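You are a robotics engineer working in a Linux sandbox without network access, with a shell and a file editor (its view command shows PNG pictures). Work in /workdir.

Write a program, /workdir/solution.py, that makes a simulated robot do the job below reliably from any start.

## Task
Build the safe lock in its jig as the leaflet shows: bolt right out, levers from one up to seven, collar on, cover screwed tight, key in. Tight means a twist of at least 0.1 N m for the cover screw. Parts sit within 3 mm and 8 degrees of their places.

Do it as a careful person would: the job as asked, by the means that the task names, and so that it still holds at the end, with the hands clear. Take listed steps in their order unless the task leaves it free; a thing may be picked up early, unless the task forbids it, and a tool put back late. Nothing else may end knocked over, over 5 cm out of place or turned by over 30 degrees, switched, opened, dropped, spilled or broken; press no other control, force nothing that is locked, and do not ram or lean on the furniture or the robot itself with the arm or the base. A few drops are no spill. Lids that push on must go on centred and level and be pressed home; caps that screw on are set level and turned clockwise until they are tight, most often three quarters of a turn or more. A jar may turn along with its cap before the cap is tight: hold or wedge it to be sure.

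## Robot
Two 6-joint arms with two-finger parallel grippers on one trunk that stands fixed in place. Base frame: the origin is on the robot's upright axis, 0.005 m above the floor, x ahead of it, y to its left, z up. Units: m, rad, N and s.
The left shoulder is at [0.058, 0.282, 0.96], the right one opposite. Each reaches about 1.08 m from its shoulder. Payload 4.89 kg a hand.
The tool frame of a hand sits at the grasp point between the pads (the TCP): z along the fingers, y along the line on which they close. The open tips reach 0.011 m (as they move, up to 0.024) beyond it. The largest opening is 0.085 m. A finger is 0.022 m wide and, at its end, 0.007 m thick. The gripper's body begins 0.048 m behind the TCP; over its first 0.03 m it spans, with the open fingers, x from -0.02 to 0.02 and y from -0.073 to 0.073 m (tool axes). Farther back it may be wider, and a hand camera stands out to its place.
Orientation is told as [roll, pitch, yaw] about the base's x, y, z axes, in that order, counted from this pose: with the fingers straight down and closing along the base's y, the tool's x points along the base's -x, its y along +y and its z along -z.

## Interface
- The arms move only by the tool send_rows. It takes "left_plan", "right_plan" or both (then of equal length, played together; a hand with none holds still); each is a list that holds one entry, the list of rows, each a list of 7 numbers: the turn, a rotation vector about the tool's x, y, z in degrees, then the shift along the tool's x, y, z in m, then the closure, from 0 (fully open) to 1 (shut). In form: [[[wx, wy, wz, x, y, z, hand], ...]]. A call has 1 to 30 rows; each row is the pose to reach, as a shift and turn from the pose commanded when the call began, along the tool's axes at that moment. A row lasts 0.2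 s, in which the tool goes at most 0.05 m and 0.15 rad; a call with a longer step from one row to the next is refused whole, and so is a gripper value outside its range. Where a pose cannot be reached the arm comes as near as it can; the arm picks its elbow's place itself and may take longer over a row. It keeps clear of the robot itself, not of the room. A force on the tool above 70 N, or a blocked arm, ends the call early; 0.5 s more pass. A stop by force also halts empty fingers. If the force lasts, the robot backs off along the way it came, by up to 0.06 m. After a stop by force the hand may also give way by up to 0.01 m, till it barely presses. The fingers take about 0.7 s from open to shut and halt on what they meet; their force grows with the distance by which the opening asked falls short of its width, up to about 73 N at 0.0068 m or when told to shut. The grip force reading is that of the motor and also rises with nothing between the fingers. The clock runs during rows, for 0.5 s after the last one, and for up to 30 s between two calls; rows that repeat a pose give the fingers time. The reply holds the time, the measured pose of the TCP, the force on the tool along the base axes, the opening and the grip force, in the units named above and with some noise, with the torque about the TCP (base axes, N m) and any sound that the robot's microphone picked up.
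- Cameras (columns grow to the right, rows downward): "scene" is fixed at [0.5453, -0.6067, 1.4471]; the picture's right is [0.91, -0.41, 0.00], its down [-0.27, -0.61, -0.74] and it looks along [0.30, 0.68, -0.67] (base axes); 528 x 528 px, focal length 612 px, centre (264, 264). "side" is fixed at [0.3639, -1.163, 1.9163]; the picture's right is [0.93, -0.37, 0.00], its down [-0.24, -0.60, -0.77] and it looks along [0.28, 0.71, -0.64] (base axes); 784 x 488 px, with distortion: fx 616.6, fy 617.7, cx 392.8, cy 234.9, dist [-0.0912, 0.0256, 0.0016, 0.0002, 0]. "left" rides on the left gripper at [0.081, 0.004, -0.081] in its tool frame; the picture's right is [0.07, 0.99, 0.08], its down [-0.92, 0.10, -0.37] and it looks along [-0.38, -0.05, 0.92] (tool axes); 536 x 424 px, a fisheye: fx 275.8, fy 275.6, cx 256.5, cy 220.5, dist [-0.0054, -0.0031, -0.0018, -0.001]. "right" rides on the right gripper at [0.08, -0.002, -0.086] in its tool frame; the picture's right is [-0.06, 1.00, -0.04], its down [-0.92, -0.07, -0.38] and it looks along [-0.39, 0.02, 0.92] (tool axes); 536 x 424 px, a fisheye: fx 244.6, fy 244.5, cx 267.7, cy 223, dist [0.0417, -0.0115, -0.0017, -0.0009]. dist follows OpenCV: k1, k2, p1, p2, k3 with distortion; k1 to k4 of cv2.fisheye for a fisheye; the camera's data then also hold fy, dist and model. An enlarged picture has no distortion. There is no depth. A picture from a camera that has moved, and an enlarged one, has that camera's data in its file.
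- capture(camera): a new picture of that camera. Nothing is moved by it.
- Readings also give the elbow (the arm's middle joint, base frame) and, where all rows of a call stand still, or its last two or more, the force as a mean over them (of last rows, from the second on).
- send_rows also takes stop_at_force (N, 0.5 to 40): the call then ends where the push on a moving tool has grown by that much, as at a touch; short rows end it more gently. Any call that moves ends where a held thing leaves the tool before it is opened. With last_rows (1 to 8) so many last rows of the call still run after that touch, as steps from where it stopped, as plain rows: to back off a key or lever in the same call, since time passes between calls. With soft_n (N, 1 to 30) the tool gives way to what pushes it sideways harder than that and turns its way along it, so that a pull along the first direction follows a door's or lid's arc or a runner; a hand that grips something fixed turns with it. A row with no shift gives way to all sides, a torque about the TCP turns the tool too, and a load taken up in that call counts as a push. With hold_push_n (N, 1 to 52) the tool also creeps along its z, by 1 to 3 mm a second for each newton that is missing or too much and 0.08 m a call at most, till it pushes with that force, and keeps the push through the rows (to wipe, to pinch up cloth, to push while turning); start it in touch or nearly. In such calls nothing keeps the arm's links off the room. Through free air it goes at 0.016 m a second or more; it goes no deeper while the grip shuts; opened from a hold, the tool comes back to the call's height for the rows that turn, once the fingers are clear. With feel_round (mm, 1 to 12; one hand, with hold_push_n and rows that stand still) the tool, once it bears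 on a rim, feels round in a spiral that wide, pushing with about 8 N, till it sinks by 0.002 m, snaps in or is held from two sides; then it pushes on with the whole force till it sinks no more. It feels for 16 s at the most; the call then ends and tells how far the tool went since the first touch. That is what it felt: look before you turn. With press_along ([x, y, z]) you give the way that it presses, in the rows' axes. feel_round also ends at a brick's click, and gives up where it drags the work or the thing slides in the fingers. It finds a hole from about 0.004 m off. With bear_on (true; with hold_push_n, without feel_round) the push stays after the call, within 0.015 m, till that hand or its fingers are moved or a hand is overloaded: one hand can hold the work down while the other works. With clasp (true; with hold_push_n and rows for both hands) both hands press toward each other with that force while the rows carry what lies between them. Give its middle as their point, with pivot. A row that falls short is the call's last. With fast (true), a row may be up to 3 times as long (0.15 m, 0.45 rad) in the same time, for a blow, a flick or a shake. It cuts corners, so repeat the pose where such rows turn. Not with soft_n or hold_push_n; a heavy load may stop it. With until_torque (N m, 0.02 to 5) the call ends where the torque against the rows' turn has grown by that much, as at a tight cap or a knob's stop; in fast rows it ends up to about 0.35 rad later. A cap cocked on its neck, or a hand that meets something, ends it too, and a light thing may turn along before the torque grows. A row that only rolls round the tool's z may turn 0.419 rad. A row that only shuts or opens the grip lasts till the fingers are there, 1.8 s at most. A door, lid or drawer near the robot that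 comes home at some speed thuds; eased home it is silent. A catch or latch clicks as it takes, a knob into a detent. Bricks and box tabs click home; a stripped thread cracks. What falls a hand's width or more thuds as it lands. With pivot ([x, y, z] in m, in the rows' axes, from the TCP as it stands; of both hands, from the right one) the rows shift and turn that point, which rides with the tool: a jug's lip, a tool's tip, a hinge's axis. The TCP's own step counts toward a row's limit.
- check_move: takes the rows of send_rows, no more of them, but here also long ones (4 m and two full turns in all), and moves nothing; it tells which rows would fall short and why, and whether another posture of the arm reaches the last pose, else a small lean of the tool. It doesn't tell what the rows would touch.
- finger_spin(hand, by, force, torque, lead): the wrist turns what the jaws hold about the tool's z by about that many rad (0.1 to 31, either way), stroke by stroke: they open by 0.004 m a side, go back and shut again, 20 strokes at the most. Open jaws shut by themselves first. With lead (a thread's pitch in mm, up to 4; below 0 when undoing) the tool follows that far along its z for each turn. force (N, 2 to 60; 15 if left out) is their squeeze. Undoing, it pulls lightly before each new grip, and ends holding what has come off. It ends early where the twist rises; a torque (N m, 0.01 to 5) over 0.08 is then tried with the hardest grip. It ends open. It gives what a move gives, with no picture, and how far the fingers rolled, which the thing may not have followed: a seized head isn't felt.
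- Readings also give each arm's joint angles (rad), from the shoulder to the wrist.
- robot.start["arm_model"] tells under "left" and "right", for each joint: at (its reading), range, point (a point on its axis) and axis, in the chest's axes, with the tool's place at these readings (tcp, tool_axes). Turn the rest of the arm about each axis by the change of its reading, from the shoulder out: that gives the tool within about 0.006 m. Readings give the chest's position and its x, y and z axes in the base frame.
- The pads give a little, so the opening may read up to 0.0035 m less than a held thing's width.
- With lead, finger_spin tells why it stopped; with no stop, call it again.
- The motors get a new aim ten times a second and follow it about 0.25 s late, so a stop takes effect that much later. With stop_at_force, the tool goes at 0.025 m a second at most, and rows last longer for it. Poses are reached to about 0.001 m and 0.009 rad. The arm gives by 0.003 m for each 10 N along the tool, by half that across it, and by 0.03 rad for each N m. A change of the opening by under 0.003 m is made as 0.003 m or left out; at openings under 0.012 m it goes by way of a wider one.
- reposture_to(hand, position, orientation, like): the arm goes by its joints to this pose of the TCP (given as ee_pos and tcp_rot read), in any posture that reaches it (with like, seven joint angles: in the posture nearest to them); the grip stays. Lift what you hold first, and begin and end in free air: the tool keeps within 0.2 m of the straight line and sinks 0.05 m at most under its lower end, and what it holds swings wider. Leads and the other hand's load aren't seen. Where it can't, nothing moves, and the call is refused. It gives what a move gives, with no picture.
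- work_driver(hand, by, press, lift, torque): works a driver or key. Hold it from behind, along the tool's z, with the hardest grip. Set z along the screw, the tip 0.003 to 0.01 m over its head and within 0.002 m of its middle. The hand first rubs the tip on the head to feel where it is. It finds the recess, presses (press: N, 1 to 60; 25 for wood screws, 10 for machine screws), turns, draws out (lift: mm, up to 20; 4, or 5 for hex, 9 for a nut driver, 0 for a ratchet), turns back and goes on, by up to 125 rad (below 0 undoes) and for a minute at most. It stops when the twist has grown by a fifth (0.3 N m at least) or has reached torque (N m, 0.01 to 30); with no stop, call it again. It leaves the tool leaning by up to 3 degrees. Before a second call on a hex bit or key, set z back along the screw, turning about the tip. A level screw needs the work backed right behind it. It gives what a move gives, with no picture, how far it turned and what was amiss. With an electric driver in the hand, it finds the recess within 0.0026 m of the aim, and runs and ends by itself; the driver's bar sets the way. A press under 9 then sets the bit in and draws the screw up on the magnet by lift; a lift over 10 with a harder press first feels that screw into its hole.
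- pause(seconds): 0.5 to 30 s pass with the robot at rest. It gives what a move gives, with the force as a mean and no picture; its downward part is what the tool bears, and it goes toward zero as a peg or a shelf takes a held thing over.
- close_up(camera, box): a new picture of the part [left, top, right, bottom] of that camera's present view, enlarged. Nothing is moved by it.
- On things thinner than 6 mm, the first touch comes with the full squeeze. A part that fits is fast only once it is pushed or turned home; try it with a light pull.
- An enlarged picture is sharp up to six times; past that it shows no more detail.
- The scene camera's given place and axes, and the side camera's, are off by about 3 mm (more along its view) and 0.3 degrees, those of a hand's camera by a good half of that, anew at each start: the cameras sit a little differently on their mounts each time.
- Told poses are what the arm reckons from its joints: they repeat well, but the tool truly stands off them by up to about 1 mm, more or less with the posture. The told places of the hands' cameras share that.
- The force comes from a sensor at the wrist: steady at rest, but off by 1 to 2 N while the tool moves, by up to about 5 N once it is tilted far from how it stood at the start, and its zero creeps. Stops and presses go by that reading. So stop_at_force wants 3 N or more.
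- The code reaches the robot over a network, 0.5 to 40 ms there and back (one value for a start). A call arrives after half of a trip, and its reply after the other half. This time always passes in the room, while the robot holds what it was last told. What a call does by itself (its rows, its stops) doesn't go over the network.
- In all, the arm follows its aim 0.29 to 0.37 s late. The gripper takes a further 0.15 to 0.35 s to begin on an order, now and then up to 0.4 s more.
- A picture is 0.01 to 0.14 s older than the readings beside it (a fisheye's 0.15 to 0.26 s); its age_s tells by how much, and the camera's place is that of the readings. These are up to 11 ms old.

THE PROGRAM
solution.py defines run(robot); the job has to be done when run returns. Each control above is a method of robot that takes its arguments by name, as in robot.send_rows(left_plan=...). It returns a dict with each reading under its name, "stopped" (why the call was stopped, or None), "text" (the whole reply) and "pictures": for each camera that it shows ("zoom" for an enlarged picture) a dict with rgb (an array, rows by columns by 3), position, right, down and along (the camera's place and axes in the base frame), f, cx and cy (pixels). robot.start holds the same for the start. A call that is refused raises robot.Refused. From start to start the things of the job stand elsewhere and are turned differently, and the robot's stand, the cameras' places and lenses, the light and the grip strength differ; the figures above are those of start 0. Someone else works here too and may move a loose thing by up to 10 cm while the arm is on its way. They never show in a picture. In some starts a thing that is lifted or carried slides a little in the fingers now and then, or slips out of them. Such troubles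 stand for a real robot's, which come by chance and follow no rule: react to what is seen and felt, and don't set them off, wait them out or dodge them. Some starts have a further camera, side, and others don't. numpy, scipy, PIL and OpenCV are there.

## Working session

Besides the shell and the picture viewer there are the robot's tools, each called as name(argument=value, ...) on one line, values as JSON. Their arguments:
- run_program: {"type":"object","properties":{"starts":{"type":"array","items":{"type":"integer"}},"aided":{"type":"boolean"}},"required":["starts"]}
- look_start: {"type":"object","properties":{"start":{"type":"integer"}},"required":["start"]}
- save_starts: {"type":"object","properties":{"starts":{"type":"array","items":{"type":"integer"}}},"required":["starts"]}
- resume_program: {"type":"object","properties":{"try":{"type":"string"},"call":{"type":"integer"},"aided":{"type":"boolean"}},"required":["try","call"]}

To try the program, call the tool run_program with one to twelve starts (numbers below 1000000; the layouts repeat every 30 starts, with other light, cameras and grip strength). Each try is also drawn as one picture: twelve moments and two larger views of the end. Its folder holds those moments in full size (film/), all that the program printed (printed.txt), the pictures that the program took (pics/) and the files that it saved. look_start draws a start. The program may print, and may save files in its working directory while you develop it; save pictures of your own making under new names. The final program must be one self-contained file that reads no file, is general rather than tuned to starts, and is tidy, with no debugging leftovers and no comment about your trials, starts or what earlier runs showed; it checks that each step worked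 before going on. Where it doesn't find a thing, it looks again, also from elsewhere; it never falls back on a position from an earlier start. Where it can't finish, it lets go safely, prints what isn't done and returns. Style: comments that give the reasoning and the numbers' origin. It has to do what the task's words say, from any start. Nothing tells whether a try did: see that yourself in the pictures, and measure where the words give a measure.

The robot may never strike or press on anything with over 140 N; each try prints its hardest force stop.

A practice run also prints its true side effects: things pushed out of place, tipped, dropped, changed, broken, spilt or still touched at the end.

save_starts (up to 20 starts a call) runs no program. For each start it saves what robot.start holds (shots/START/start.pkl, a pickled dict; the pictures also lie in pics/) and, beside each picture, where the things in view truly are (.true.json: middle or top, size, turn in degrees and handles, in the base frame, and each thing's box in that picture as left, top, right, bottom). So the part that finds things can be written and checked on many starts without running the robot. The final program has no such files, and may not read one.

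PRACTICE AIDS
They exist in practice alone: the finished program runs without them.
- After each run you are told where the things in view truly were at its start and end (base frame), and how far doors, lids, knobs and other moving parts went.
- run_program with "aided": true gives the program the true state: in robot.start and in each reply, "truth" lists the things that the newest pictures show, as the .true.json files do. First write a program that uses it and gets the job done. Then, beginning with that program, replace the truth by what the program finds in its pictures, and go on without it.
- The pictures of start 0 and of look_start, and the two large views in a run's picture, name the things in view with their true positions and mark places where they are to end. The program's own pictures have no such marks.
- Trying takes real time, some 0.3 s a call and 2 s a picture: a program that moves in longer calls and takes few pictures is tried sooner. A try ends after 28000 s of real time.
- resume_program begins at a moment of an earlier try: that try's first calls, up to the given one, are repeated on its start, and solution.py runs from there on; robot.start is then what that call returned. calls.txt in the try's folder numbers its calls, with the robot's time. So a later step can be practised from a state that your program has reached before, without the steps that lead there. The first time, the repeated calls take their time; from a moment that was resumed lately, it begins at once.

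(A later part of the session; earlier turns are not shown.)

```bash
cd /workdir; for r in $(ls -d runs/* | tail -3); do echo $r; cat $r/log.txt; done
```

```text
runs/008_start1
[3 6s]   fit#0 find_jig sup 0.86 (851.7 -55.8 772.0 y-95.2 t0.2) moved 1.8mm 0.9deg 0.1s
[5 10s] scale 0.9900000000000001 (851.0 -54.5 774.7 y-95.2 t0.0)
[7 13s]   fit#1 look_from sup 0.90 (851.2 -54.5 774.9 y-95.2 t0.2) moved 0.3mm 0.1deg 0.0s
[9 17s]   fit#2 look_from sup 0.95 (850.8 -54.3 775.1 y-95.1 t0.1) moved 0.5mm 0.1deg 0.0s
[11 23s]   fit#3 look_from sup 0.95 (851.7 -54.6 775.0 y-95.2 t0.2) moved 0.8mm 0.1deg 0.0s
[13 27s]   fit#4 look_from sup 0.85 (851.6 -54.9 774.9 y-95.1 t0.4) moved 0.7mm 0.4deg 0.0s
[17 34s] scale 0.988273152036088 (851.3 -54.3 775.6 y-94.9 t0.0) [ 0.33  0.07 -0.18] [-1.13  1.03 -3.67] top 0.7356858392292747
[24 47s]   fit#5 look_from sup 0.97 (849.4 -53.2 777.2 y-94.9 t0.4) moved 2.7mm 0.4deg 0.0s
[26 51s]   fit#6 look_from sup 0.96 (851.3 -55.0 777.1 y-94.9 t0.2) moved 1.7mm 0.2deg 0.1s
[28 58s]   fit#7 look_from sup 0.91 (850.7 -51.0 777.2 y-94.8 t0.1) moved 3.7mm 0.2deg 0.0s
[30 62s]   fit#8 look_from sup 0.97 (849.3 -53.4 777.0 y-94.9 t0.3) moved 2.6mm 0.3deg 0.0s
[34 69s] left (851.1 -53.1 774.3 y-95.0 t0.0) [0.53 0.6  3.41] [-0.72 -1.2   2.74] top 0.7343350561203477
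runs/008_start5
[3 6s]   fit#0 find_jig sup 0.89 (905.8 -110.3 773.2 y-95.5 t0.1) moved 1.2mm 0.5deg 0.1s
[5 10s] scale 0.9800000000000001 (903.8 -108.3 779.2 y-95.4 t0.2)
[7 13s]   fit#1 look_from sup 0.94 (902.9 -108.1 779.5 y-95.4 t0.4) moved 1.0mm 0.2deg 0.1s
[9 16s]   fit#2 look_from sup 0.94 (906.0 -106.4 779.0 y-95.4 t0.1) moved 2.9mm 0.1deg 0.1s
[11 23s]   fit#3 look_from sup 0.96 (904.6 -111.1 779.1 y-95.4 t0.2) moved 2.9mm 0.4deg 0.0s
[13 27s]   fit#4 look_from sup 0.96 (903.1 -107.9 779.2 y-95.4 t0.2) moved 0.8mm 0.0deg 0.0s
[17 35s] scale 0.983298091335042 (905.4 -108.7 775.7 y-95.4 t0.0) [-1.01  0.52  3.43] [-1.17  0.65  0.25] top 0.73599684482943
[24 49s]   fit#5 look_from sup 0.95 (904.1 -107.8 780.3 y-95.5 t0.1) moved 4.8mm 0.1deg 0.0s
[26 53s]   fit#6 look_from sup 0.90 (905.8 -110.0 779.6 y-95.6 t0.1) moved 4.1mm 0.2deg 0.1s
[28 59s]   fit#7 look_from sup 0.89 (905.4 -107.2 779.0 y-95.6 t0.1) moved 3.6mm 0.2deg 0.0s
[30 63s]   fit#8 look_from sup 0.95 (903.8 -108.5 779.1 y-95.5 t0.1) moved 3.8mm 0.1deg 0.0s
[34 70s] left (905.4 -108.5 775.1 y-95.6 t0.0) [ 0.24 -0.52  4.52] [ 0.5  -0.32  1.13] top 0.7353920938794758
runs/008_start8
[3 5s]   fit#0 find_jig sup 0.87 (853.0 -74.9 780.0 y-96.2 t0.0) moved 0.3mm 0.2deg 0.1s
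[5 9s] scale 1.0100000000000002 (855.2 -74.4 776.6 y-96.2 t0.2)
[7 12s]   fit#1 look_from sup 0.90 (855.2 -74.7 776.7 y-96.2 t0.3) moved 0.3mm 0.2deg 0.0s
[9 16s]   fit#2 look_from sup 0.92 (850.9 -75.3 776.3 y-96.2 t0.3) moved 4.4mm 0.2deg 0.2s
[11 23s]   fit#3 look_from sup 0.96 (854.5 -70.5 776.4 y-96.2 t0.0) moved 4.0mm 0.1deg 0.1s
[13 27s]   fit#4 look_from sup 0.92 (855.4 -74.8 776.1 y-96.2 t0.3) moved 0.7mm 0.3deg 0.0s
[17 34s] scale 1.013033087416371 (852.7 -72.8 776.7 y-96.0 t0.0) [ 1.57 -1.88 -1.92] [ 0.    2.45 -1.83] top 0.7357624851982074
[24 47s]   fit#5 look_from sup 0.95 (851.7 -71.4 778.0 y-96.0 t0.5) moved 2.2mm 0.5deg 0.0s
[26 51s]   fit#6 look_from sup 0.94 (852.1 -72.7 778.4 y-96.1 t0.4) moved 1.8mm 0.4deg 0.0s
[28 57s]   fit#7 look_from sup 0.86 (852.9 -71.5 778.3 y-96.0 t0.3) moved 2.1mm 0.3deg 0.0s
[30 61s]   fit#8 look_from sup 0.96 (852.2 -71.9 778.0 y-96.1 t0.5) moved 1.7mm 0.5deg 0.0s
[34 68s] left (852.5 -72.2 776.4 y-96.2 t0.0) [-0.01 -1.26  1.95] [-5.1  -2.77  1.96] top 0.7354503168634745
```

```bash
cd /workdir && ls -la . src runs | head -100
```

```text
.:
total 50684
drwxr-xr-x  8 agent agent     4096 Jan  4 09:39 .
drwxr-xr-x 22 root  root      4096 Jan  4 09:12 ..
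-rw-r--r--  1 agent agent 38808908 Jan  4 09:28 D0.pkl
-rw-r--r--  1 agent agent 12935959 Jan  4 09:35 D1.pkl
-rw-r--r--  1 agent agent      376 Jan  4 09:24 dev.py
-rw-r--r--  1 agent agent     1861 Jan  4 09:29 m1.py
-rw-r--r--  1 agent agent      988 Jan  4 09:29 m2.py
-rw-r--r--  1 agent agent      240 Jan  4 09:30 m3.py
-rw-r--r--  1 agent agent      781 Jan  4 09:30 m4.py
-rw-r--r--  1 agent agent     3630 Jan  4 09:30 m5.py
-rw-r--r--  1 agent agent      768 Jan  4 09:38 m6.py
-rw-r--r--  1 agent agent     1617 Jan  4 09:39 m7.py
-rw-r--r--  1 agent agent     4532 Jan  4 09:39 meas.py
-rw-r--r--  1 agent agent      696 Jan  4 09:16 mont.py
-rw-r--r--  1 agent agent     2045 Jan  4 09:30 p0.pkl
-rw-r--r--  1 agent agent     4295 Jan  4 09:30 p1.pkl
drwxr-xr-x  2 agent agent     4096 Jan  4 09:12 pics
drwxr-xr-x 10 agent agent     4096 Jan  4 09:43 runs
drwxr-xr-x 27 agent agent     4096 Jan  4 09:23 shots
-rw-r--r--  1 agent agent    49223 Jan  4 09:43 solution.py
drwxr-xr-x  2 agent agent     4096 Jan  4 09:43 src
drwxr-xr-x  3 agent agent     4096 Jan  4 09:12 start0
-rw-r--r--  1 agent agent      235 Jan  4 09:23 truth.py
drwxr-xr-x  2 agent agent     4096 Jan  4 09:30 v

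runs:
total 40
drwxr-xr-x 10 agent agent 4096 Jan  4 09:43 .
drwxr-xr-x  8 agent agent 4096 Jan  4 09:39 ..
drwxr-xr-x  4 agent agent 4096 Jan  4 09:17 002_start0
drwxr-xr-x  4 agent agent 4096 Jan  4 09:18 003_start0
drwxr-xr-x  4 agent agent 4096 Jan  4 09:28 005_start0
drwxr-xr-x  4 agent agent 4096 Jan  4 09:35 006_start0
drwxr-xr-x  4 agent agent 4096 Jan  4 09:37 007_start0
drwxr-xr-x  4 agent agent 4096 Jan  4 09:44 008_start1
drwxr-xr-x  4 agent agent 4096 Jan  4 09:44 008_start5
drwxr-xr-x  4 agent agent 4096 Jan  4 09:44 008_start8

src:
total 88
drwxr-xr-x 2 agent agent  4096 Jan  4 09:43 .
drwxr-xr-x 8 agent agent  4096 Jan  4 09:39 ..
-rw-r--r-- 1 agent agent  1445 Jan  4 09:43 a_geom.py
-rw-r--r-- 1 agent agent  4401 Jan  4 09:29 b_model.py
-rw-r--r-- 1 agent agent  6241 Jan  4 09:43 c_parts.py
-rw-r--r-- 1 agent agent  7349 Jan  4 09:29 d_view.py
-rw-r--r-- 1 agent agent  8178 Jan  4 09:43 e_arm.py
-rw-r--r-- 1 agent agent  5361 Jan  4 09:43 f_find.py
-rw-r--r-- 1 agent agent 13757 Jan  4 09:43 g_job.py
-rw-r--r-- 1 agent agent  2086 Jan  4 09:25 x1.py
-rw-r--r-- 1 agent agent  1417 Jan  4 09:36 x2.py
-rw-r--r-- 1 agent agent   548 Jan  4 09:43 x3.py
-rw-r--r-- 1 agent agent  2510 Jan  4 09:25 x_base.py
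-rw-r--r-- 1 agent agent  1943 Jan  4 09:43 z_dev.py
```

```bash
cd /workdir && cat src/a_geom.py src/b_model.py src/c_parts.py
```

```text
import functools
import itertools

import cv2
import numpy as np
from scipy.optimize import least_squares, linear_sum_assignment
from scipy.spatial.transform import Rotation

MM = 0.001
DEG = np.pi / 180
inv = np.linalg.inv
norm = np.linalg.norm


class Trouble(Exception):
    """A step cannot be finished."""


# ---------------------------------------------------------------- poses (4 x 4 matrices)

def shift(x=0.0, y=0.0, z=0.0):
    pose = np.eye(4)
    pose[:3, 3] = x, y, z
    return pose


def turn(x=0.0, y=0.0, z=0.0):
    """The turn by a rotation vector."""
    pose = np.eye(4)
    pose[:3, :3] = cv2.Rodrigues(np.array([x, y, z], float))[0]
    return pose


def nudge(six):
    """The pose made of a shift (first three numbers) and a rotation vector."""
    return shift(*six[:3]) @ turn(*six[3:6])


def apply(pose, points):
    return np.asarray(points, float) @ pose[:3, :3].T + pose[:3, 3]


def place_of(pose):
    return pose[:3, 3]


def rotvec_of(pose):
    return Rotation.from_matrix(pose[:3, :3]).as_rotvec()


def yaw_of(pose):
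    return np.arctan2(pose[1, 0], pose[0, 0])


def tilt_of(pose):
    return np.arccos(np.clip(pose[2, 2], -1, 1))


def raised(pose, height):
    return shift(z=height) @ pose


def apart(a, b):
    """Distance and angle between two poses."""
    return norm(place_of(a) - place_of(b)), norm(rotvec_of(inv(a) @ b))


def wrap(angle):
    return (angle + np.pi) % (2 * np.pi) - np.pi


# ---------------------------------------------------------------- shapes

def circle(x, y, diameter):
    angles = np.linspace(0, 2 * np.pi, 32, endpoint=False)
    return np.c_[x + diameter / 2 * np.cos(angles), y + diameter / 2 * np.sin(angles)]


def oblong(x0, x1, y0, y1, radius=0.0):
    """A rectangle, anticlockwise, with corners rounded by radius."""
    if not radius:
        return np.array([(x1, y1), (x0, y1), (x0, y0), (x1, y0)], float)
    centres = oblong(x0 + radius, x1 - radius, y0 + radius, y1 - radius)
    return np.array([centre + radius * np.array([np.cos(a), np.sin(a)])
                     for k, centre in enumerate(centres)
                     for a in (k + np.linspace(0, 1, 5)) * np.pi / 2])


class Shape:
    """A thing as convex prisms, and points on the edges that a camera can see of it.

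    It is described in mm, and kept in m and multiplied by this start's scale.
    """

    def __init__(self, scale=1.0, spacing=1.5):
        self.unit = scale * MM
        self.spacing = spacing
        self.solids = []
        self.points = np.zeros((0, 3))
        self.tangents = np.zeros((0, 3))
        # The two faces beside each point of a round wall: it is an edge only where it is the
        # outline, i.e. where one face is seen and the other not. Zero for a sharp edge.
        self.faces = np.zeros((0, 2, 3))

    def line(self, corners, faces=None, frame=np.eye(3)):
        corners = np.asarray(corners, float) @ frame.T
        steps = np.diff(corners, axis=0)
        lengths = norm(steps, axis=1)
        ends = np.cumsum(lengths)
        count = max(2, int(round(ends[-1] / self.spacing)))
        along = (np.arange(count) + 0.5) * ends[-1] / count
        piece = np.searchsorted(ends, along)
        tangents = steps[piece] / lengths[piece, None]
        points = corners[piece + 1] - tangents * (ends[piece] - along)[:, None]
        faces = np.zeros((2, 3)) if faces is None else faces @ frame.T
        self.points = np.r_[self.points, points * self.unit]
        self.tangents = np.r_[self.tangents, tangents]
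        self.faces = np.r_[self.faces, np.tile(faces, (count, 1, 1))]
        return self

    def loop(self, outline, z, frame=np.eye(3)):
        closed = np.r_[outline, outline[:1]]
        return self.line(np.c_[closed, np.full(len(closed), z)], frame=frame)

    def prism(self, outline, z0, z1, edges="top side foot", frame=np.eye(3)):
        outline = np.asarray(outline, float)
        steps = np.roll(outline, -1, axis=0) - outline
        normals = np.c_[steps[:, 1], -steps[:, 0], np.zeros(len(steps))]
        normals /= norm(normals, axis=1)[:, None]
        offsets = np.r_[np.sum(normals[:, :2] * outline, axis=1), z1, -z0]
        self.solids.append((np.r_[normals, [(0, 0, 1), (0, 0, -1)]] @ frame.T, offsets * self.unit))
        if "top" in edges:
            self.loop(outline, z1, frame)
        if "foot" in edges:
            self.loop(outline, z0, frame)
        if "side" in edges:
            for k, (x, y) in enumerate(outline):
                faces = normals[[k - 1, k]]
                self.line([(x, y, z0), (x, y, z1)], faces if faces[0] @ faces[1] > 0.8 else None, frame)
        return self

    def hides(self, points, eye, margin):
        """Which points have the shape, grown by margin, between them and the eye."""
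        hidden = np.zeros(len(points), bool)
        for normals, offsets in self.solids:
            rate = (eye - points) @ normals.T
            rate[np.abs(rate) < 1e-12] = 1e-12
            crossing = (offsets + margin - points @ normals.T) / rate
            enters = np.where(rate < 0, crossing, 0).max(axis=1, initial=0)
            leaves = np.where(rate > 0, crossing, 1).min(axis=1, initial=1)
            hidden |= enters < leaves
        return hidden

    def distance(self, points):
        """About how far each point is outside the shape (below 0: inside)."""
        return np.min([(points @ normals.T - offsets).max(axis=1) for normals, offsets in self.solids], axis=0)

    def edges_from(self, eye):
        """The edge points, and their tangents, that the shape shows to an eye."""
        facing = np.einsum("nij,nj->ni", self.faces, eye - self.points)
        chosen = np.flatnonzero(facing[:, 0] * facing[:, 1] <= 0)
        chosen = chosen[~self.hides(self.points[chosen], eye, -0.05 * MM)]
        return self.points[chosen], self.tangents[chosen]


# ---------------------------------------------------------------- the kit
# Sizes are in mm, measured in close-ups, for a case 120 mm long. The whole kit is some percent
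# larger or smaller at each start, which the survey of the jig measures. The case's frame lies
# midway between its screw bosses at the height of the rim; the bolt shoots along its +x.

BENCH_Z = -40.4
PLATE_Z = -28.9
FLOOR_Z = -26.0
POST = (-34.6, 7.25)
POST_TOP = 5.9
DOWEL = (48.15, -29.35)
SCREW_HOLES = ((-48.15, -29.35), (48.15, 29.35))
KEYHOLE = (0.0, -19.8)
DOTS = [(20.22 * k, -70.75) for k in range(-3, 4)]  # the jig's legend: marks 1 to 7
TAIL = 2.4  # thickness of the bolt's tail
LEVER = 2.35
LEVER_SIDE = 12.38
COLLAR = 4.2
COVER = 2.7
ESCUTCHEON = 14.1
SCREW = 17.4
HEAD = 4.1
TRAY = 7.7
RAIL = 17.3
BLOCK = 25.0

ACROSS_X = np.array([[0, 0, 1], [1, 0, 0], [0, 1, 0]], float)  # an outline in (y, z), drawn out along x
ACROSS_Y = np.array([[0, 1, 0], [0, 0, 1], [1, 0, 0]], float)  # an outline in (z, x), drawn out along y


def jig_shape(scale):
    shape = Shape(scale, 1.8).prism(oblong(-91.5, 101, -82.2, 62, 2), BENCH_Z, PLATE_Z - 1, "top")
    for x, y in DOTS:
        shape.loop(circle(x, y, 15.2), PLATE_Z)
    shape.prism(oblong(-60, 60, -40.9, 39.85), PLATE_Z, FLOOR_Z, "")
    for wall in ((-60, 60, -40.9, -37.5), (-60, 60, 36.6, 39.85), (-60, -56.65, -37.5, 36.6),
                 (56.65, 60, -37.5, -6.95), (56.65, 60, 21.65, 36.6)):
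        shape.prism(oblong(*wall), PLATE_Z, -0.6, "top")  # the rim's bevel puts its edges lower
    for x, y in SCREW_HOLES:
        shape.prism(circle(x, y, 12.65), FLOOR_Z, 0, "top").loop(circle(x, y, 5.45), 0)
    shape.prism(circle(*DOWEL, 11.5), FLOOR_Z, 0, "")
    for x, y in (POST, DOWEL):
        shape.prism(circle(x, y, 5.3), FLOOR_Z, 3.5, "").loop(circle(x, y, 3.15), POST_TOP - 0.1)
    return shape


def tray_shape(scale):
    return Shape(scale, 4.0).prism(oblong(-104, 104, -115.5, 115.5, 3), 0, TRAY, "top")


def rails_shape(scale):
    """The seven rails on the tray that carry the levers."""
    shape = Shape(scale, 2.0)
    for x, y in list(itertools.product((-50, 38), (-84, -29, 25.5, 80)))[:7]:
        shape.prism(oblong(x - 26, x + 26, y - 7.5, y + 7.5), TRAY, RAIL, "top")
    return shape


def block_shape(scale):
    return Shape(scale, 2.5).prism(oblong(-71.8, 71.8, -26, 26), 0, BLOCK)


def bolt_shape(scale):
    """Its frame lies at the far end of its slot, where the post stands when the bolt is right out."""
    shape = Shape(scale).prism(oblong(-13.6, 112, -13.5, 13.5, 2), 0, TAIL, "")
    shape.line([(70, 13.5, TAIL), (-13.6, 13.5, TAIL), (-13.6, -13.5, TAIL), (70, -13.5, TAIL)])
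    shape.prism(oblong(69.9, 114.2, -13.35, 13.35), 0, 18.7)
    shape.prism(oblong(48.3, 51.7, -1.7, 1.7), TAIL, 23.6, "top side")
    shape.spacing = 0.8
    return shape.loop(oblong(-3.4, 16.8, -3.4, 3.4, 3.39), TAIL)


def lever_shape(scale, belly=None):
    """Its frame lies in its pivot hole. The belly, which the key lifts, differs from lever to lever."""
    outline = oblong(-9.55, 59.2, -LEVER_SIDE, LEVER_SIDE, 2.8)
    shape = Shape(scale, 1.2).prism(outline, 0, LEVER, "")
    rim = np.r_[[(50, -LEVER_SIDE)], np.roll(outline, 5, axis=0), [(17, -LEVER_SIDE)]]
    if belly is not None:
        low = -LEVER_SIDE - belly
        bulge = np.array([(17.5, -LEVER_SIDE), (25, low), (43.5, low), (49, -LEVER_SIDE)])
        shape.prism(bulge, 0, LEVER, "")
        rim = np.r_[rim, bulge]
    shape.line(np.c_[rim, np.full(len(rim), LEVER)]).loop(circle(0, 0, 6.85), LEVER)
    for x in (6.15, 22.95):  # the borders of the coloured mark
        shape.line([(x, -LEVER_SIDE, LEVER), (x, LEVER_SIDE, LEVER)])
    for mouth, end in ((39.4, 33.0), (46.4, 52.85)):  # the gate's two pockets
        shape.line([(mouth, 4.43, LEVER), (end, 4.43, LEVER), (end, -4.43, LEVER), (mouth, -4.43, LEVER)])
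    return shape


def collar_shape(scale):
    return Shape(scale, 0.5).prism(circle(0, 0, 15.4), 0, COLLAR).loop(circle(0, 0, 6.57), COLLAR)


def cover_shape(scale):
    shape = Shape(scale, 1.8).prism(oblong(-60, 60, -40.8, 39.85, 2.5), 0, COVER - 0.3, "top")
    shape.prism(oblong(-10.35, 10.35, -38.8, 16.9, 4), COVER, ESCUTCHEON - 0.6, "top foot")
    shape.spacing = 1.0
    for x, y in (POST, DOWEL, *SCREW_HOLES):
        shape.loop(circle(x, y, 7.3), COVER - 0.2)
    keyhole = np.r_[np.roll(circle(*KEYHOLE, 8), 4, axis=0)[:25], [(-2.8, -33.8), (2.8, -33.8)]]
    return shape.loop(keyhole, ESCUTCHEON - 0.3)


def screw_shape(scale):
    """Its frame lies at its tip."""
    shape = Shape(scale, 0.4).prism(circle(0, 0, 5.2), 1.0, SCREW - HEAD, "side foot")
    shape.prism(circle(0, 0, 10.3), SCREW - HEAD, SCREW - 1.25)
    return shape.prism(circle(0, 0, 8.37), SCREW - 1.25, SCREW, "top")


def key_shape(scale):
    """Its frame lies at its tip; the bit points along -y."""
    shape = Shape(scale, 0.8).prism(circle(0, 0, 6.3), 0.8, 60, "side foot")
    shape.prism(oblong(-1.6, 1.6, -11, -3), 1.2, 20.3)
    shape.prism(circle(0, 72.8, 28.9), -1.8, 1.8, "top foot", ACROSS_X)
    for face in (-1.8, 1.8):
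        shape.loop(circle(0, 75.5, 10.6), face, ACROSS_X)
    return shape


@functools.lru_cache(maxsize=256)
def hand_shape(opening, margin=0.0):
    """The gripper in its tool frame, grown by margin (mm). Its points outline the fingers."""
    inner, tip = opening / MM / 2, tip_depth(opening) / MM + margin
    shape = Shape(spacing=3.0)
    for side in (-1, 1):
        pad = sorted((side * (inner - 0.3 * margin), side * (inner + 7 + margin)))
        shape.prism(oblong(tip - 39, tip, -11 - margin, 11 + margin, 4), *pad, "top foot", ACROSS_Y)
        backing = sorted((side * (inner + 7), side * (inner + 13.5 + margin)))
        shape.prism(oblong(-7.5 - margin, 7.5 + margin, *backing), tip - 40, tip - 5.5, "top side")
        links = np.array([(inner + 1, tip - 35), (6, -75), (70, -75), (inner + 30, tip - 43), (inner + 15, tip - 35)])
        shape.prism((links * (side, 1))[::side], -16 - 2 * margin, 16 + 2 * margin, "", ACROSS_X)
    shape.prism(oblong(-20, 20, -30, 30), -80, -48, "").prism(oblong(-58, 40, -43, 43), -200, -76, "")
    return shape.prism(oblong(60, 100, -22, 22), -120, -100, "")  # the camera, behind its lens
```

```bash
cd /workdir && cat src/d_view.py src/e_arm.py
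```

```text
# ---------------------------------------------------------------- pictures

class View:
    """A picture with its camera. `hiders` are the (shape, pose) pairs that block its sight."""

    def __init__(self, picture, mount_error=np.eye(4), hiders=()):
        self.lens = picture
        self.told = shift(*picture["position"])
        axes = np.column_stack([picture["right"], picture["down"], picture["along"]])
        self.told[:3, :3] = Rotation.from_matrix(axes).as_matrix()
        self.pose = self.told @ mount_error
        self.hiders = list(hiders)
        self.image = cv2.GaussianBlur(np.asarray(picture["rgb"], np.float32), (0, 0), 0.7)
        self.size = np.array(self.image.shape[1::-1])
        # Most of a picture is plain, so the median step between pixels measures its grain.
        self.grain = max(0.7, float(np.median(norm(self.image[::3, 2:] - self.image[::3, :-2], axis=2))) / 2)

    def through_lens(self, points):
        """Pixels of points given in the camera's frame (the lens models of OpenCV)."""
        lens = self.lens
        x, y, z = points[..., 0], points[..., 1], points[..., 2]
        if lens.get("model") == "fisheye":
            r = np.hypot(x, y) + 1e-12
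            angle = np.minimum(np.arctan2(r, z), 1.5)
            gain = angle * np.polyval([*lens["dist"][::-1], 1], angle ** 2) / r
            u, v = x * gain, y * gain
        else:
            u, v = x / np.maximum(z, 1e-4), y / np.maximum(z, 1e-4)
            if lens.get("model") == "radial":
                k1, k2, p1, p2, k3 = lens["dist"]
                r2 = np.minimum(u * u + v * v, 1.5)
                gain = np.polyval([k3, k2, k1, 1], r2)
                u, v = (u * gain + 2 * p1 * u * v + p2 * (r2 + 2 * u * u),
                        v * gain + 2 * p2 * u * v + p1 * (r2 + 2 * v * v))
        return np.stack([lens["f"] * u + lens["cx"], lens.get("fy", lens["f"]) * v + lens["cy"]], axis=-1)

    def pixels(self, points):
        return self.through_lens(apply(inv(self.pose), points))

    def frames(self, pixels, border=3):
        inside = np.all((pixels >= border) & (pixels <= self.size - 1 - border), axis=-1)
        if self.lens.get("model") == "fisheye":  # its picture is a disc as wide as the frame
            inside &= norm(pixels - (self.lens["cx"], self.lens["cy"]), axis=-1) < 0.98 * self.lens["f"]
        return inside

    def shows(self, points, hiders=()):
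        """Which points are in the picture and not behind something known."""
        seen = self.frames(self.pixels(points))
        for shape, pose in [*self.hiders, *hiders]:
            back = inv(pose)
            seen[seen] = ~shape.hides(apply(back, points[seen]), apply(back, place_of(self.pose)), 0.0)
        return seen

    def colours(self, pixels):
        pixels = np.asarray(pixels, np.float32)
        table = pixels.reshape(len(pixels), -1, 2)
        return cv2.remap(self.image, table, None, cv2.INTER_CUBIC,
                         borderMode=cv2.BORDER_REPLICATE).reshape(*pixels.shape[:-1], 3)

    def edges_of(self, shape, pose, hiders=()):
        """A shape's edges in this picture: its points, their pixels and the edges' normals there."""
        points, tangents = shape.edges_from(apply(inv(pose), place_of(self.pose)))
        seen = self.shows(apply(pose, points), hiders)
        points, tangents = points[seen], tangents[seen]
        pixels = self.pixels(apply(pose, points))
        along = self.pixels(apply(pose, points + 1e-4 * tangents)) - pixels
        along /= norm(along, axis=1)[:, None] + 1e-12
        return points, pixels, along[:, ::-1] * (1, -1)

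    def steps_across(self, pixels, normals, reach):
        """The four strongest colour steps along each normal: their offsets (px) and weights (0 to 1)."""
        offsets = np.arange(-reach - 1.5, reach + 2, 0.5)
        sideways = normals[:, ::-1] * (1, -1)
        lines = pixels[:, None] + offsets[:, None] * normals[:, None]
        profile = np.mean([self.colours(lines + k * sideways[:, None]) for k in (-2, -1, 0, 1, 2)], axis=0)
        slope = norm(profile[:, 3:] - profile[:, :-3], axis=2) / 1.5 / self.grain
        before, here, after = slope[:, :-2], slope[:, 1:-1], slope[:, 2:]
        peak = (here > before) & (here >= after) & (here > 1.8)
        summit = 0.25 * (after - before) / np.maximum(2 * here - before - after, 1e-6)
        where = offsets[1:-4] + 0.75 + np.where(peak, summit, 0)
        weight = np.where(peak, here ** 2 / (here ** 2 + 3.0 ** 2), 0)
        # Sharpening leaves a faint echo on both sides of a strong edge.
        weight *= here > 0.3 * cv2.dilate(here, np.ones((1, 13), np.uint8))
        best = np.argsort(-weight, axis=1)[:, :4]
        return np.take_along_axis(where, best, 1), np.take_along_axis(weight, best, 1)


def adjust(shape, views, poses_of, spread, reach, hiders=()):
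    """Least-squares fit of a shape's edges to those in the pictures.

    poses_of(x, view) gives the shape's and the camera's pose for the unknowns x, which are
    expected within `spread` of 0. Edges are looked for within `reach` (m), then ever nearer.
    Returns x and the share of the edge points that have an edge in the picture.
    """
    spread = np.asarray(spread, float)
    x = np.zeros(len(spread))
    support = 0.0
    for stage in (1.0, 0.5, 0.25, 0.0):
        slopes, offsets, weights, widths = [], [], [], []
        for view in views:
            pose, view.pose = poses_of(x, view)
            points, pixels, normals = view.edges_of(shape, pose, hiders)
            if len(points) < 8:
                continue
            per_metre = view.lens["f"] / norm(apply(pose, points.mean(axis=0)) - place_of(view.pose))
            width = max(0.6, 0.12 * MM * per_metre, 0.4 * stage * reach * per_metre)
            offset, weight = view.steps_across(pixels, normals, np.ceil(2.5 * width))
            columns = []
            for step in np.diag(spread * 1e-3):
                moved, camera = poses_of(x + step, view)
                change = view.through_lens(apply(inv(camera) @ moved, points)) - pixels
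                columns.append(np.sum(change * normals, axis=1) * 1e3)
            slopes.append(np.transpose(columns))
            offsets.append(offset)
            weights.append(weight)
            widths.append(np.full(len(points), width))
        if not slopes:
            return x, 0.0
        slopes, offsets, weights, widths = map(np.concatenate, (slopes, offsets, weights, widths))
        rows = np.arange(len(slopes))
        step = np.zeros(len(x))
        for narrowing in (1.4, 1.4, 1.2, 1.0, 1.0, 0.8, 0.8) if stage else (1.0,) * 4:
            misses = offsets - (slopes @ step)[:, None]
            belief = weights * np.exp(-0.5 * (misses / (narrowing * widths[:, None])) ** 2)
            choice = belief.argmax(axis=1)
            # Neighbouring points err alike, so that four of them count as one.
            trust = belief[rows, choice] / widths ** 2 / 4
            step = np.linalg.solve(slopes.T @ (slopes * trust[:, None]) + np.eye(len(x)),
                                   slopes.T @ (trust * offsets[rows, choice]) - x / spread)
        x = x + step * spread
        near = np.abs(offsets - (slopes @ step)[:, None]) < 1.7 * widths[:, None]
        support = float(np.mean(np.minimum(1, 1.5 * (weights * near).max(axis=1))))
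    return x, support


# ---------------------------------------------------------------- the arms

DOWN = np.diag([-1.0, 1.0, -1.0, 1.0])  # the tool's axes at roll = pitch = yaw = 0
WIDEST = 0.085


def tip_depth(opening):
    """How far the fingertips lie beyond the TCP: they swing on 57 mm links, from 11 to 24 mm."""
    return np.sqrt(0.057 ** 2 - (opening / 2 - 0.0065) ** 2) - 0.0331


def tool_pose(place, yaw=0.0, lean=(0.0, 0.0)):
    """Fingers down, turned by yaw, then leant about the base's x and y."""
    return shift(*place) @ turn(*lean) @ turn(z=yaw) @ DOWN


def lean_of(pose):
    axis = np.array([pose[1, 2], -pose[0, 2]])
    return axis * np.arccos(np.clip(-pose[2, 2], -1, 1)) / max(norm(axis), 1e-9)


class Arm:
    """One arm with its gripper and camera. Poses are those of the TCP in the base frame."""

    def __init__(self, robot, side):
        self.robot = robot
        self.side = side
        self.mount_error = np.eye(4)
        self.read(robot.start)
        self.aim = self.pose
        self.opening = self.width
        self.load = None  # the thing in the fingers
        self.case = None  # the case's pose as this arm reckons it
        self.lens = robot.start["pictures"][side]
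        self.mount = inv(self.pose) @ View(self.lens).told

        model = robot.start["arm_model"][side]
        joints, pitch_axis = np.array(model["point"]), np.array(model["axis"][1])
        self.shoulder = joints[0] + robot.start["chest position"]
        self.span = sum(norm(np.cross(joints[b] - joints[a], pitch_axis)) for a, b in ((1, 3), (3, 4)))
        self.sideways = (joints[6] - joints[0]) @ pitch_axis
        self.wrist_link = norm(np.cross(joints[6] - joints[5], model["axis"][6]))
        self.hand_length = abs((model["tcp"] - joints[5]) @ model["axis"][6])
        self.roll_limit = model["range"][6][1]

    def read(self, reply):
        self.reply = reply
        self.pose = shift(*reply[self.side + "_ee_pos"])
        self.pose[:3, :3] = Rotation.from_euler("xyz", reply[self.side + "_tcp_rot"]).as_matrix()
        self.pose = self.pose @ DOWN
        self.width = reply[self.side + "_gripper_width"]
        self.force = np.array(reply.get(self.side + "_mean force", reply[self.side + "_contact_force"]))
        self.torque = np.array(reply[self.side + "_torque"])

    def posture(self, pose):
        """For a pose: the reach left over (m), the last joint's roll, and the arm's heading."""
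        wrist = place_of(pose) - self.hand_length * pose[:3, 2] - self.shoulder
        heading = np.arctan2(wrist[1], wrist[0]) - np.arcsin(np.clip(self.sideways / norm(wrist[:2]), -1, 1))
        pitch_axis = np.array([-np.sin(heading), np.cos(heading), 0])
        link = np.cross(pose[:3, 2], pitch_axis)
        link /= norm(link)
        spare = self.span - norm(np.cross(wrist - self.wrist_link * link, pitch_axis))
        return spare, np.arctan2(-pose[:3, 1] @ link, -pose[:3, 0] @ link), heading

    def reaches(self, pose, spare=0.008):
        """True if the elbow stays a little bent and the last joint off its stop."""
        left, roll, _ = self.posture(pose)
        return left > spare and abs(roll) < self.roll_limit - 5 * spare

    def unwound_yaw(self, pose):
        """The pose's yaw, counted as the last joint has to go, which cannot pass its stop."""
        _, roll, heading = self.posture(pose)
        yaw = yaw_of(turn(*-lean_of(pose)) @ pose @ DOWN)
        return roll + heading + wrap(yaw - roll - heading)

    def line(self, start, end, step=0.04, angle=0.135):
        """Poses on the straight way, no farther apart than a row may go."""
        a, b = (np.r_[place_of(p), self.unwound_yaw(p), lean_of(p)] for p in (start, end))
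        swing = abs(b[3] - a[3]) + norm(b[4:] - a[4:])
        count = max(1, int(np.ceil(max(norm(b[:3] - a[:3]) / step, swing / angle))))
        return [tool_pose(v[:3], v[3], v[4:]) for v in np.linspace(a, b, count + 1)[1:]]

    def follow(self, poses, rest=0, **options):
        """Send poses as rows, the last one `rest` more times. Returns why it stopped early, or None."""
        poses = list(poses) + [poses[-1]] * rest
        closure = float(np.clip(1 - self.opening / WIDEST, 0, 1))
        start = self.aim
        for first in range(0, len(poses), 30):
            batch = poses[first:first + 30]
            steps = [inv(self.aim) @ pose for pose in batch]
            rows = [[*(rotvec_of(s) / DEG).tolist(), *place_of(s).tolist(), closure] for s in steps]
            self.read(self.robot.send_rows(**{self.side + "_plan": [rows]}, **options))
            if self.reply["stopped"]:
                self.resume_from(self.aim, batch)
                return self.reply["stopped"]
            self.aim = batch[-1]
        self.trim_aim(*apart(start, self.aim))
        return None

    def resume_from(self, start, poses):
        """After a stop the robot's aim lies on the rows' way, as far along as the tool got, or at the tool."""
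        if "measured one" in self.reply["stopped"]:
            self.aim = self.pose
            return
        way = [start] + [p for a, b in zip((start, *poses), poses) for p in self.line(a, b, 0.1 * MM, 0.005)]
        self.aim = min(way, key=lambda p: norm(((p - self.pose) * (0.1, 0.1, 0.1, 1))))
        self.trim_aim(0, 0)

    def trim_aim(self, travelled, turned):
        """Rows count from the robot's aim, which it does not tell, so it is tracked here.

        The tool lands up to half a millimetre off its aim, at random, and ignores very small
        steps. So the tracked aim only leans toward the measured pose, and only after real moves.
        """
        distance, angle = apart(self.aim, self.pose)
        if norm(self.force) > 6 or norm(self.torque) > 0.4:
            return  # the arm is giving way to a load
        if distance > 3 * MM or angle > 0.025:
            self.aim = self.pose
            return
        error = inv(self.aim) @ self.pose
        self.aim = self.aim @ nudge(np.r_[0.3 * (travelled > 0.035) * place_of(error),
                                          0.25 * (turned > 0.03) * rotvec_of(error)])

    def move(self, *poses, step=0.04, rest=0, **options):
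        path = [p for start, end in zip((self.aim, *poses), poses) for p in self.line(start, end, step)]
        return self.follow(path, rest, **options)

    def align(self, pose, points, tolerance=0.45 * MM):
        """Go to a nearby pose so exactly that the given points of the tool frame are within tolerance."""
        wanted = apply(pose, points)
        for sign in (1, -1, 1.5, -1.5):
            miss = apply(self.pose, points) - wanted
            if norm(miss[:, :2], axis=1).max() < tolerance and abs(miss[:, 2]).max() < 2 * MM:
                return
            # A small detour makes the arm take up a correction that it would otherwise ignore.
            self.move(raised(pose, 2 * MM) @ nudge(sign * np.array([MM, MM, 0, 0, 0, 0.025])), pose, step=0.01, rest=1)

    def feel(self, pose, force=4.0, step=1.2 * MM):
        """Go slowly, and stop at a touch: short rows keep the push small until the stop takes effect."""
        return self.move(pose, step=step, stop_at_force=force)

    def grip(self, opening):
        self.opening = opening
        self.follow([self.aim], rest=2)

    def camera_at(self, pose):
        view = View(self.lens)
        view.pose = pose @ self.mount @ self.mount_error
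        return view

    def look(self, points=None):
        """A picture from the hand; enlarged on the given points, if any."""
        if points is None:
            picture = self.robot.capture(camera=self.side)["pictures"][self.side]
        else:
            camera = self.camera_at(self.pose)
            pixels = np.clip(camera.pixels(points), 30, camera.size - 30)
            middle = (pixels.min(axis=0) + pixels.max(axis=0)) / 2
            half = np.maximum(pixels.max(axis=0) - middle, 28)  # a smaller box shows no more detail
            box = [int(v) for v in (*(middle - half), *(middle + half))]
            picture = self.robot.close_up(camera=self.side, box=box)["pictures"]["zoom"]
        return View(picture, self.mount_error, [(hand_shape(self.width, 1.0), self.pose)])
```

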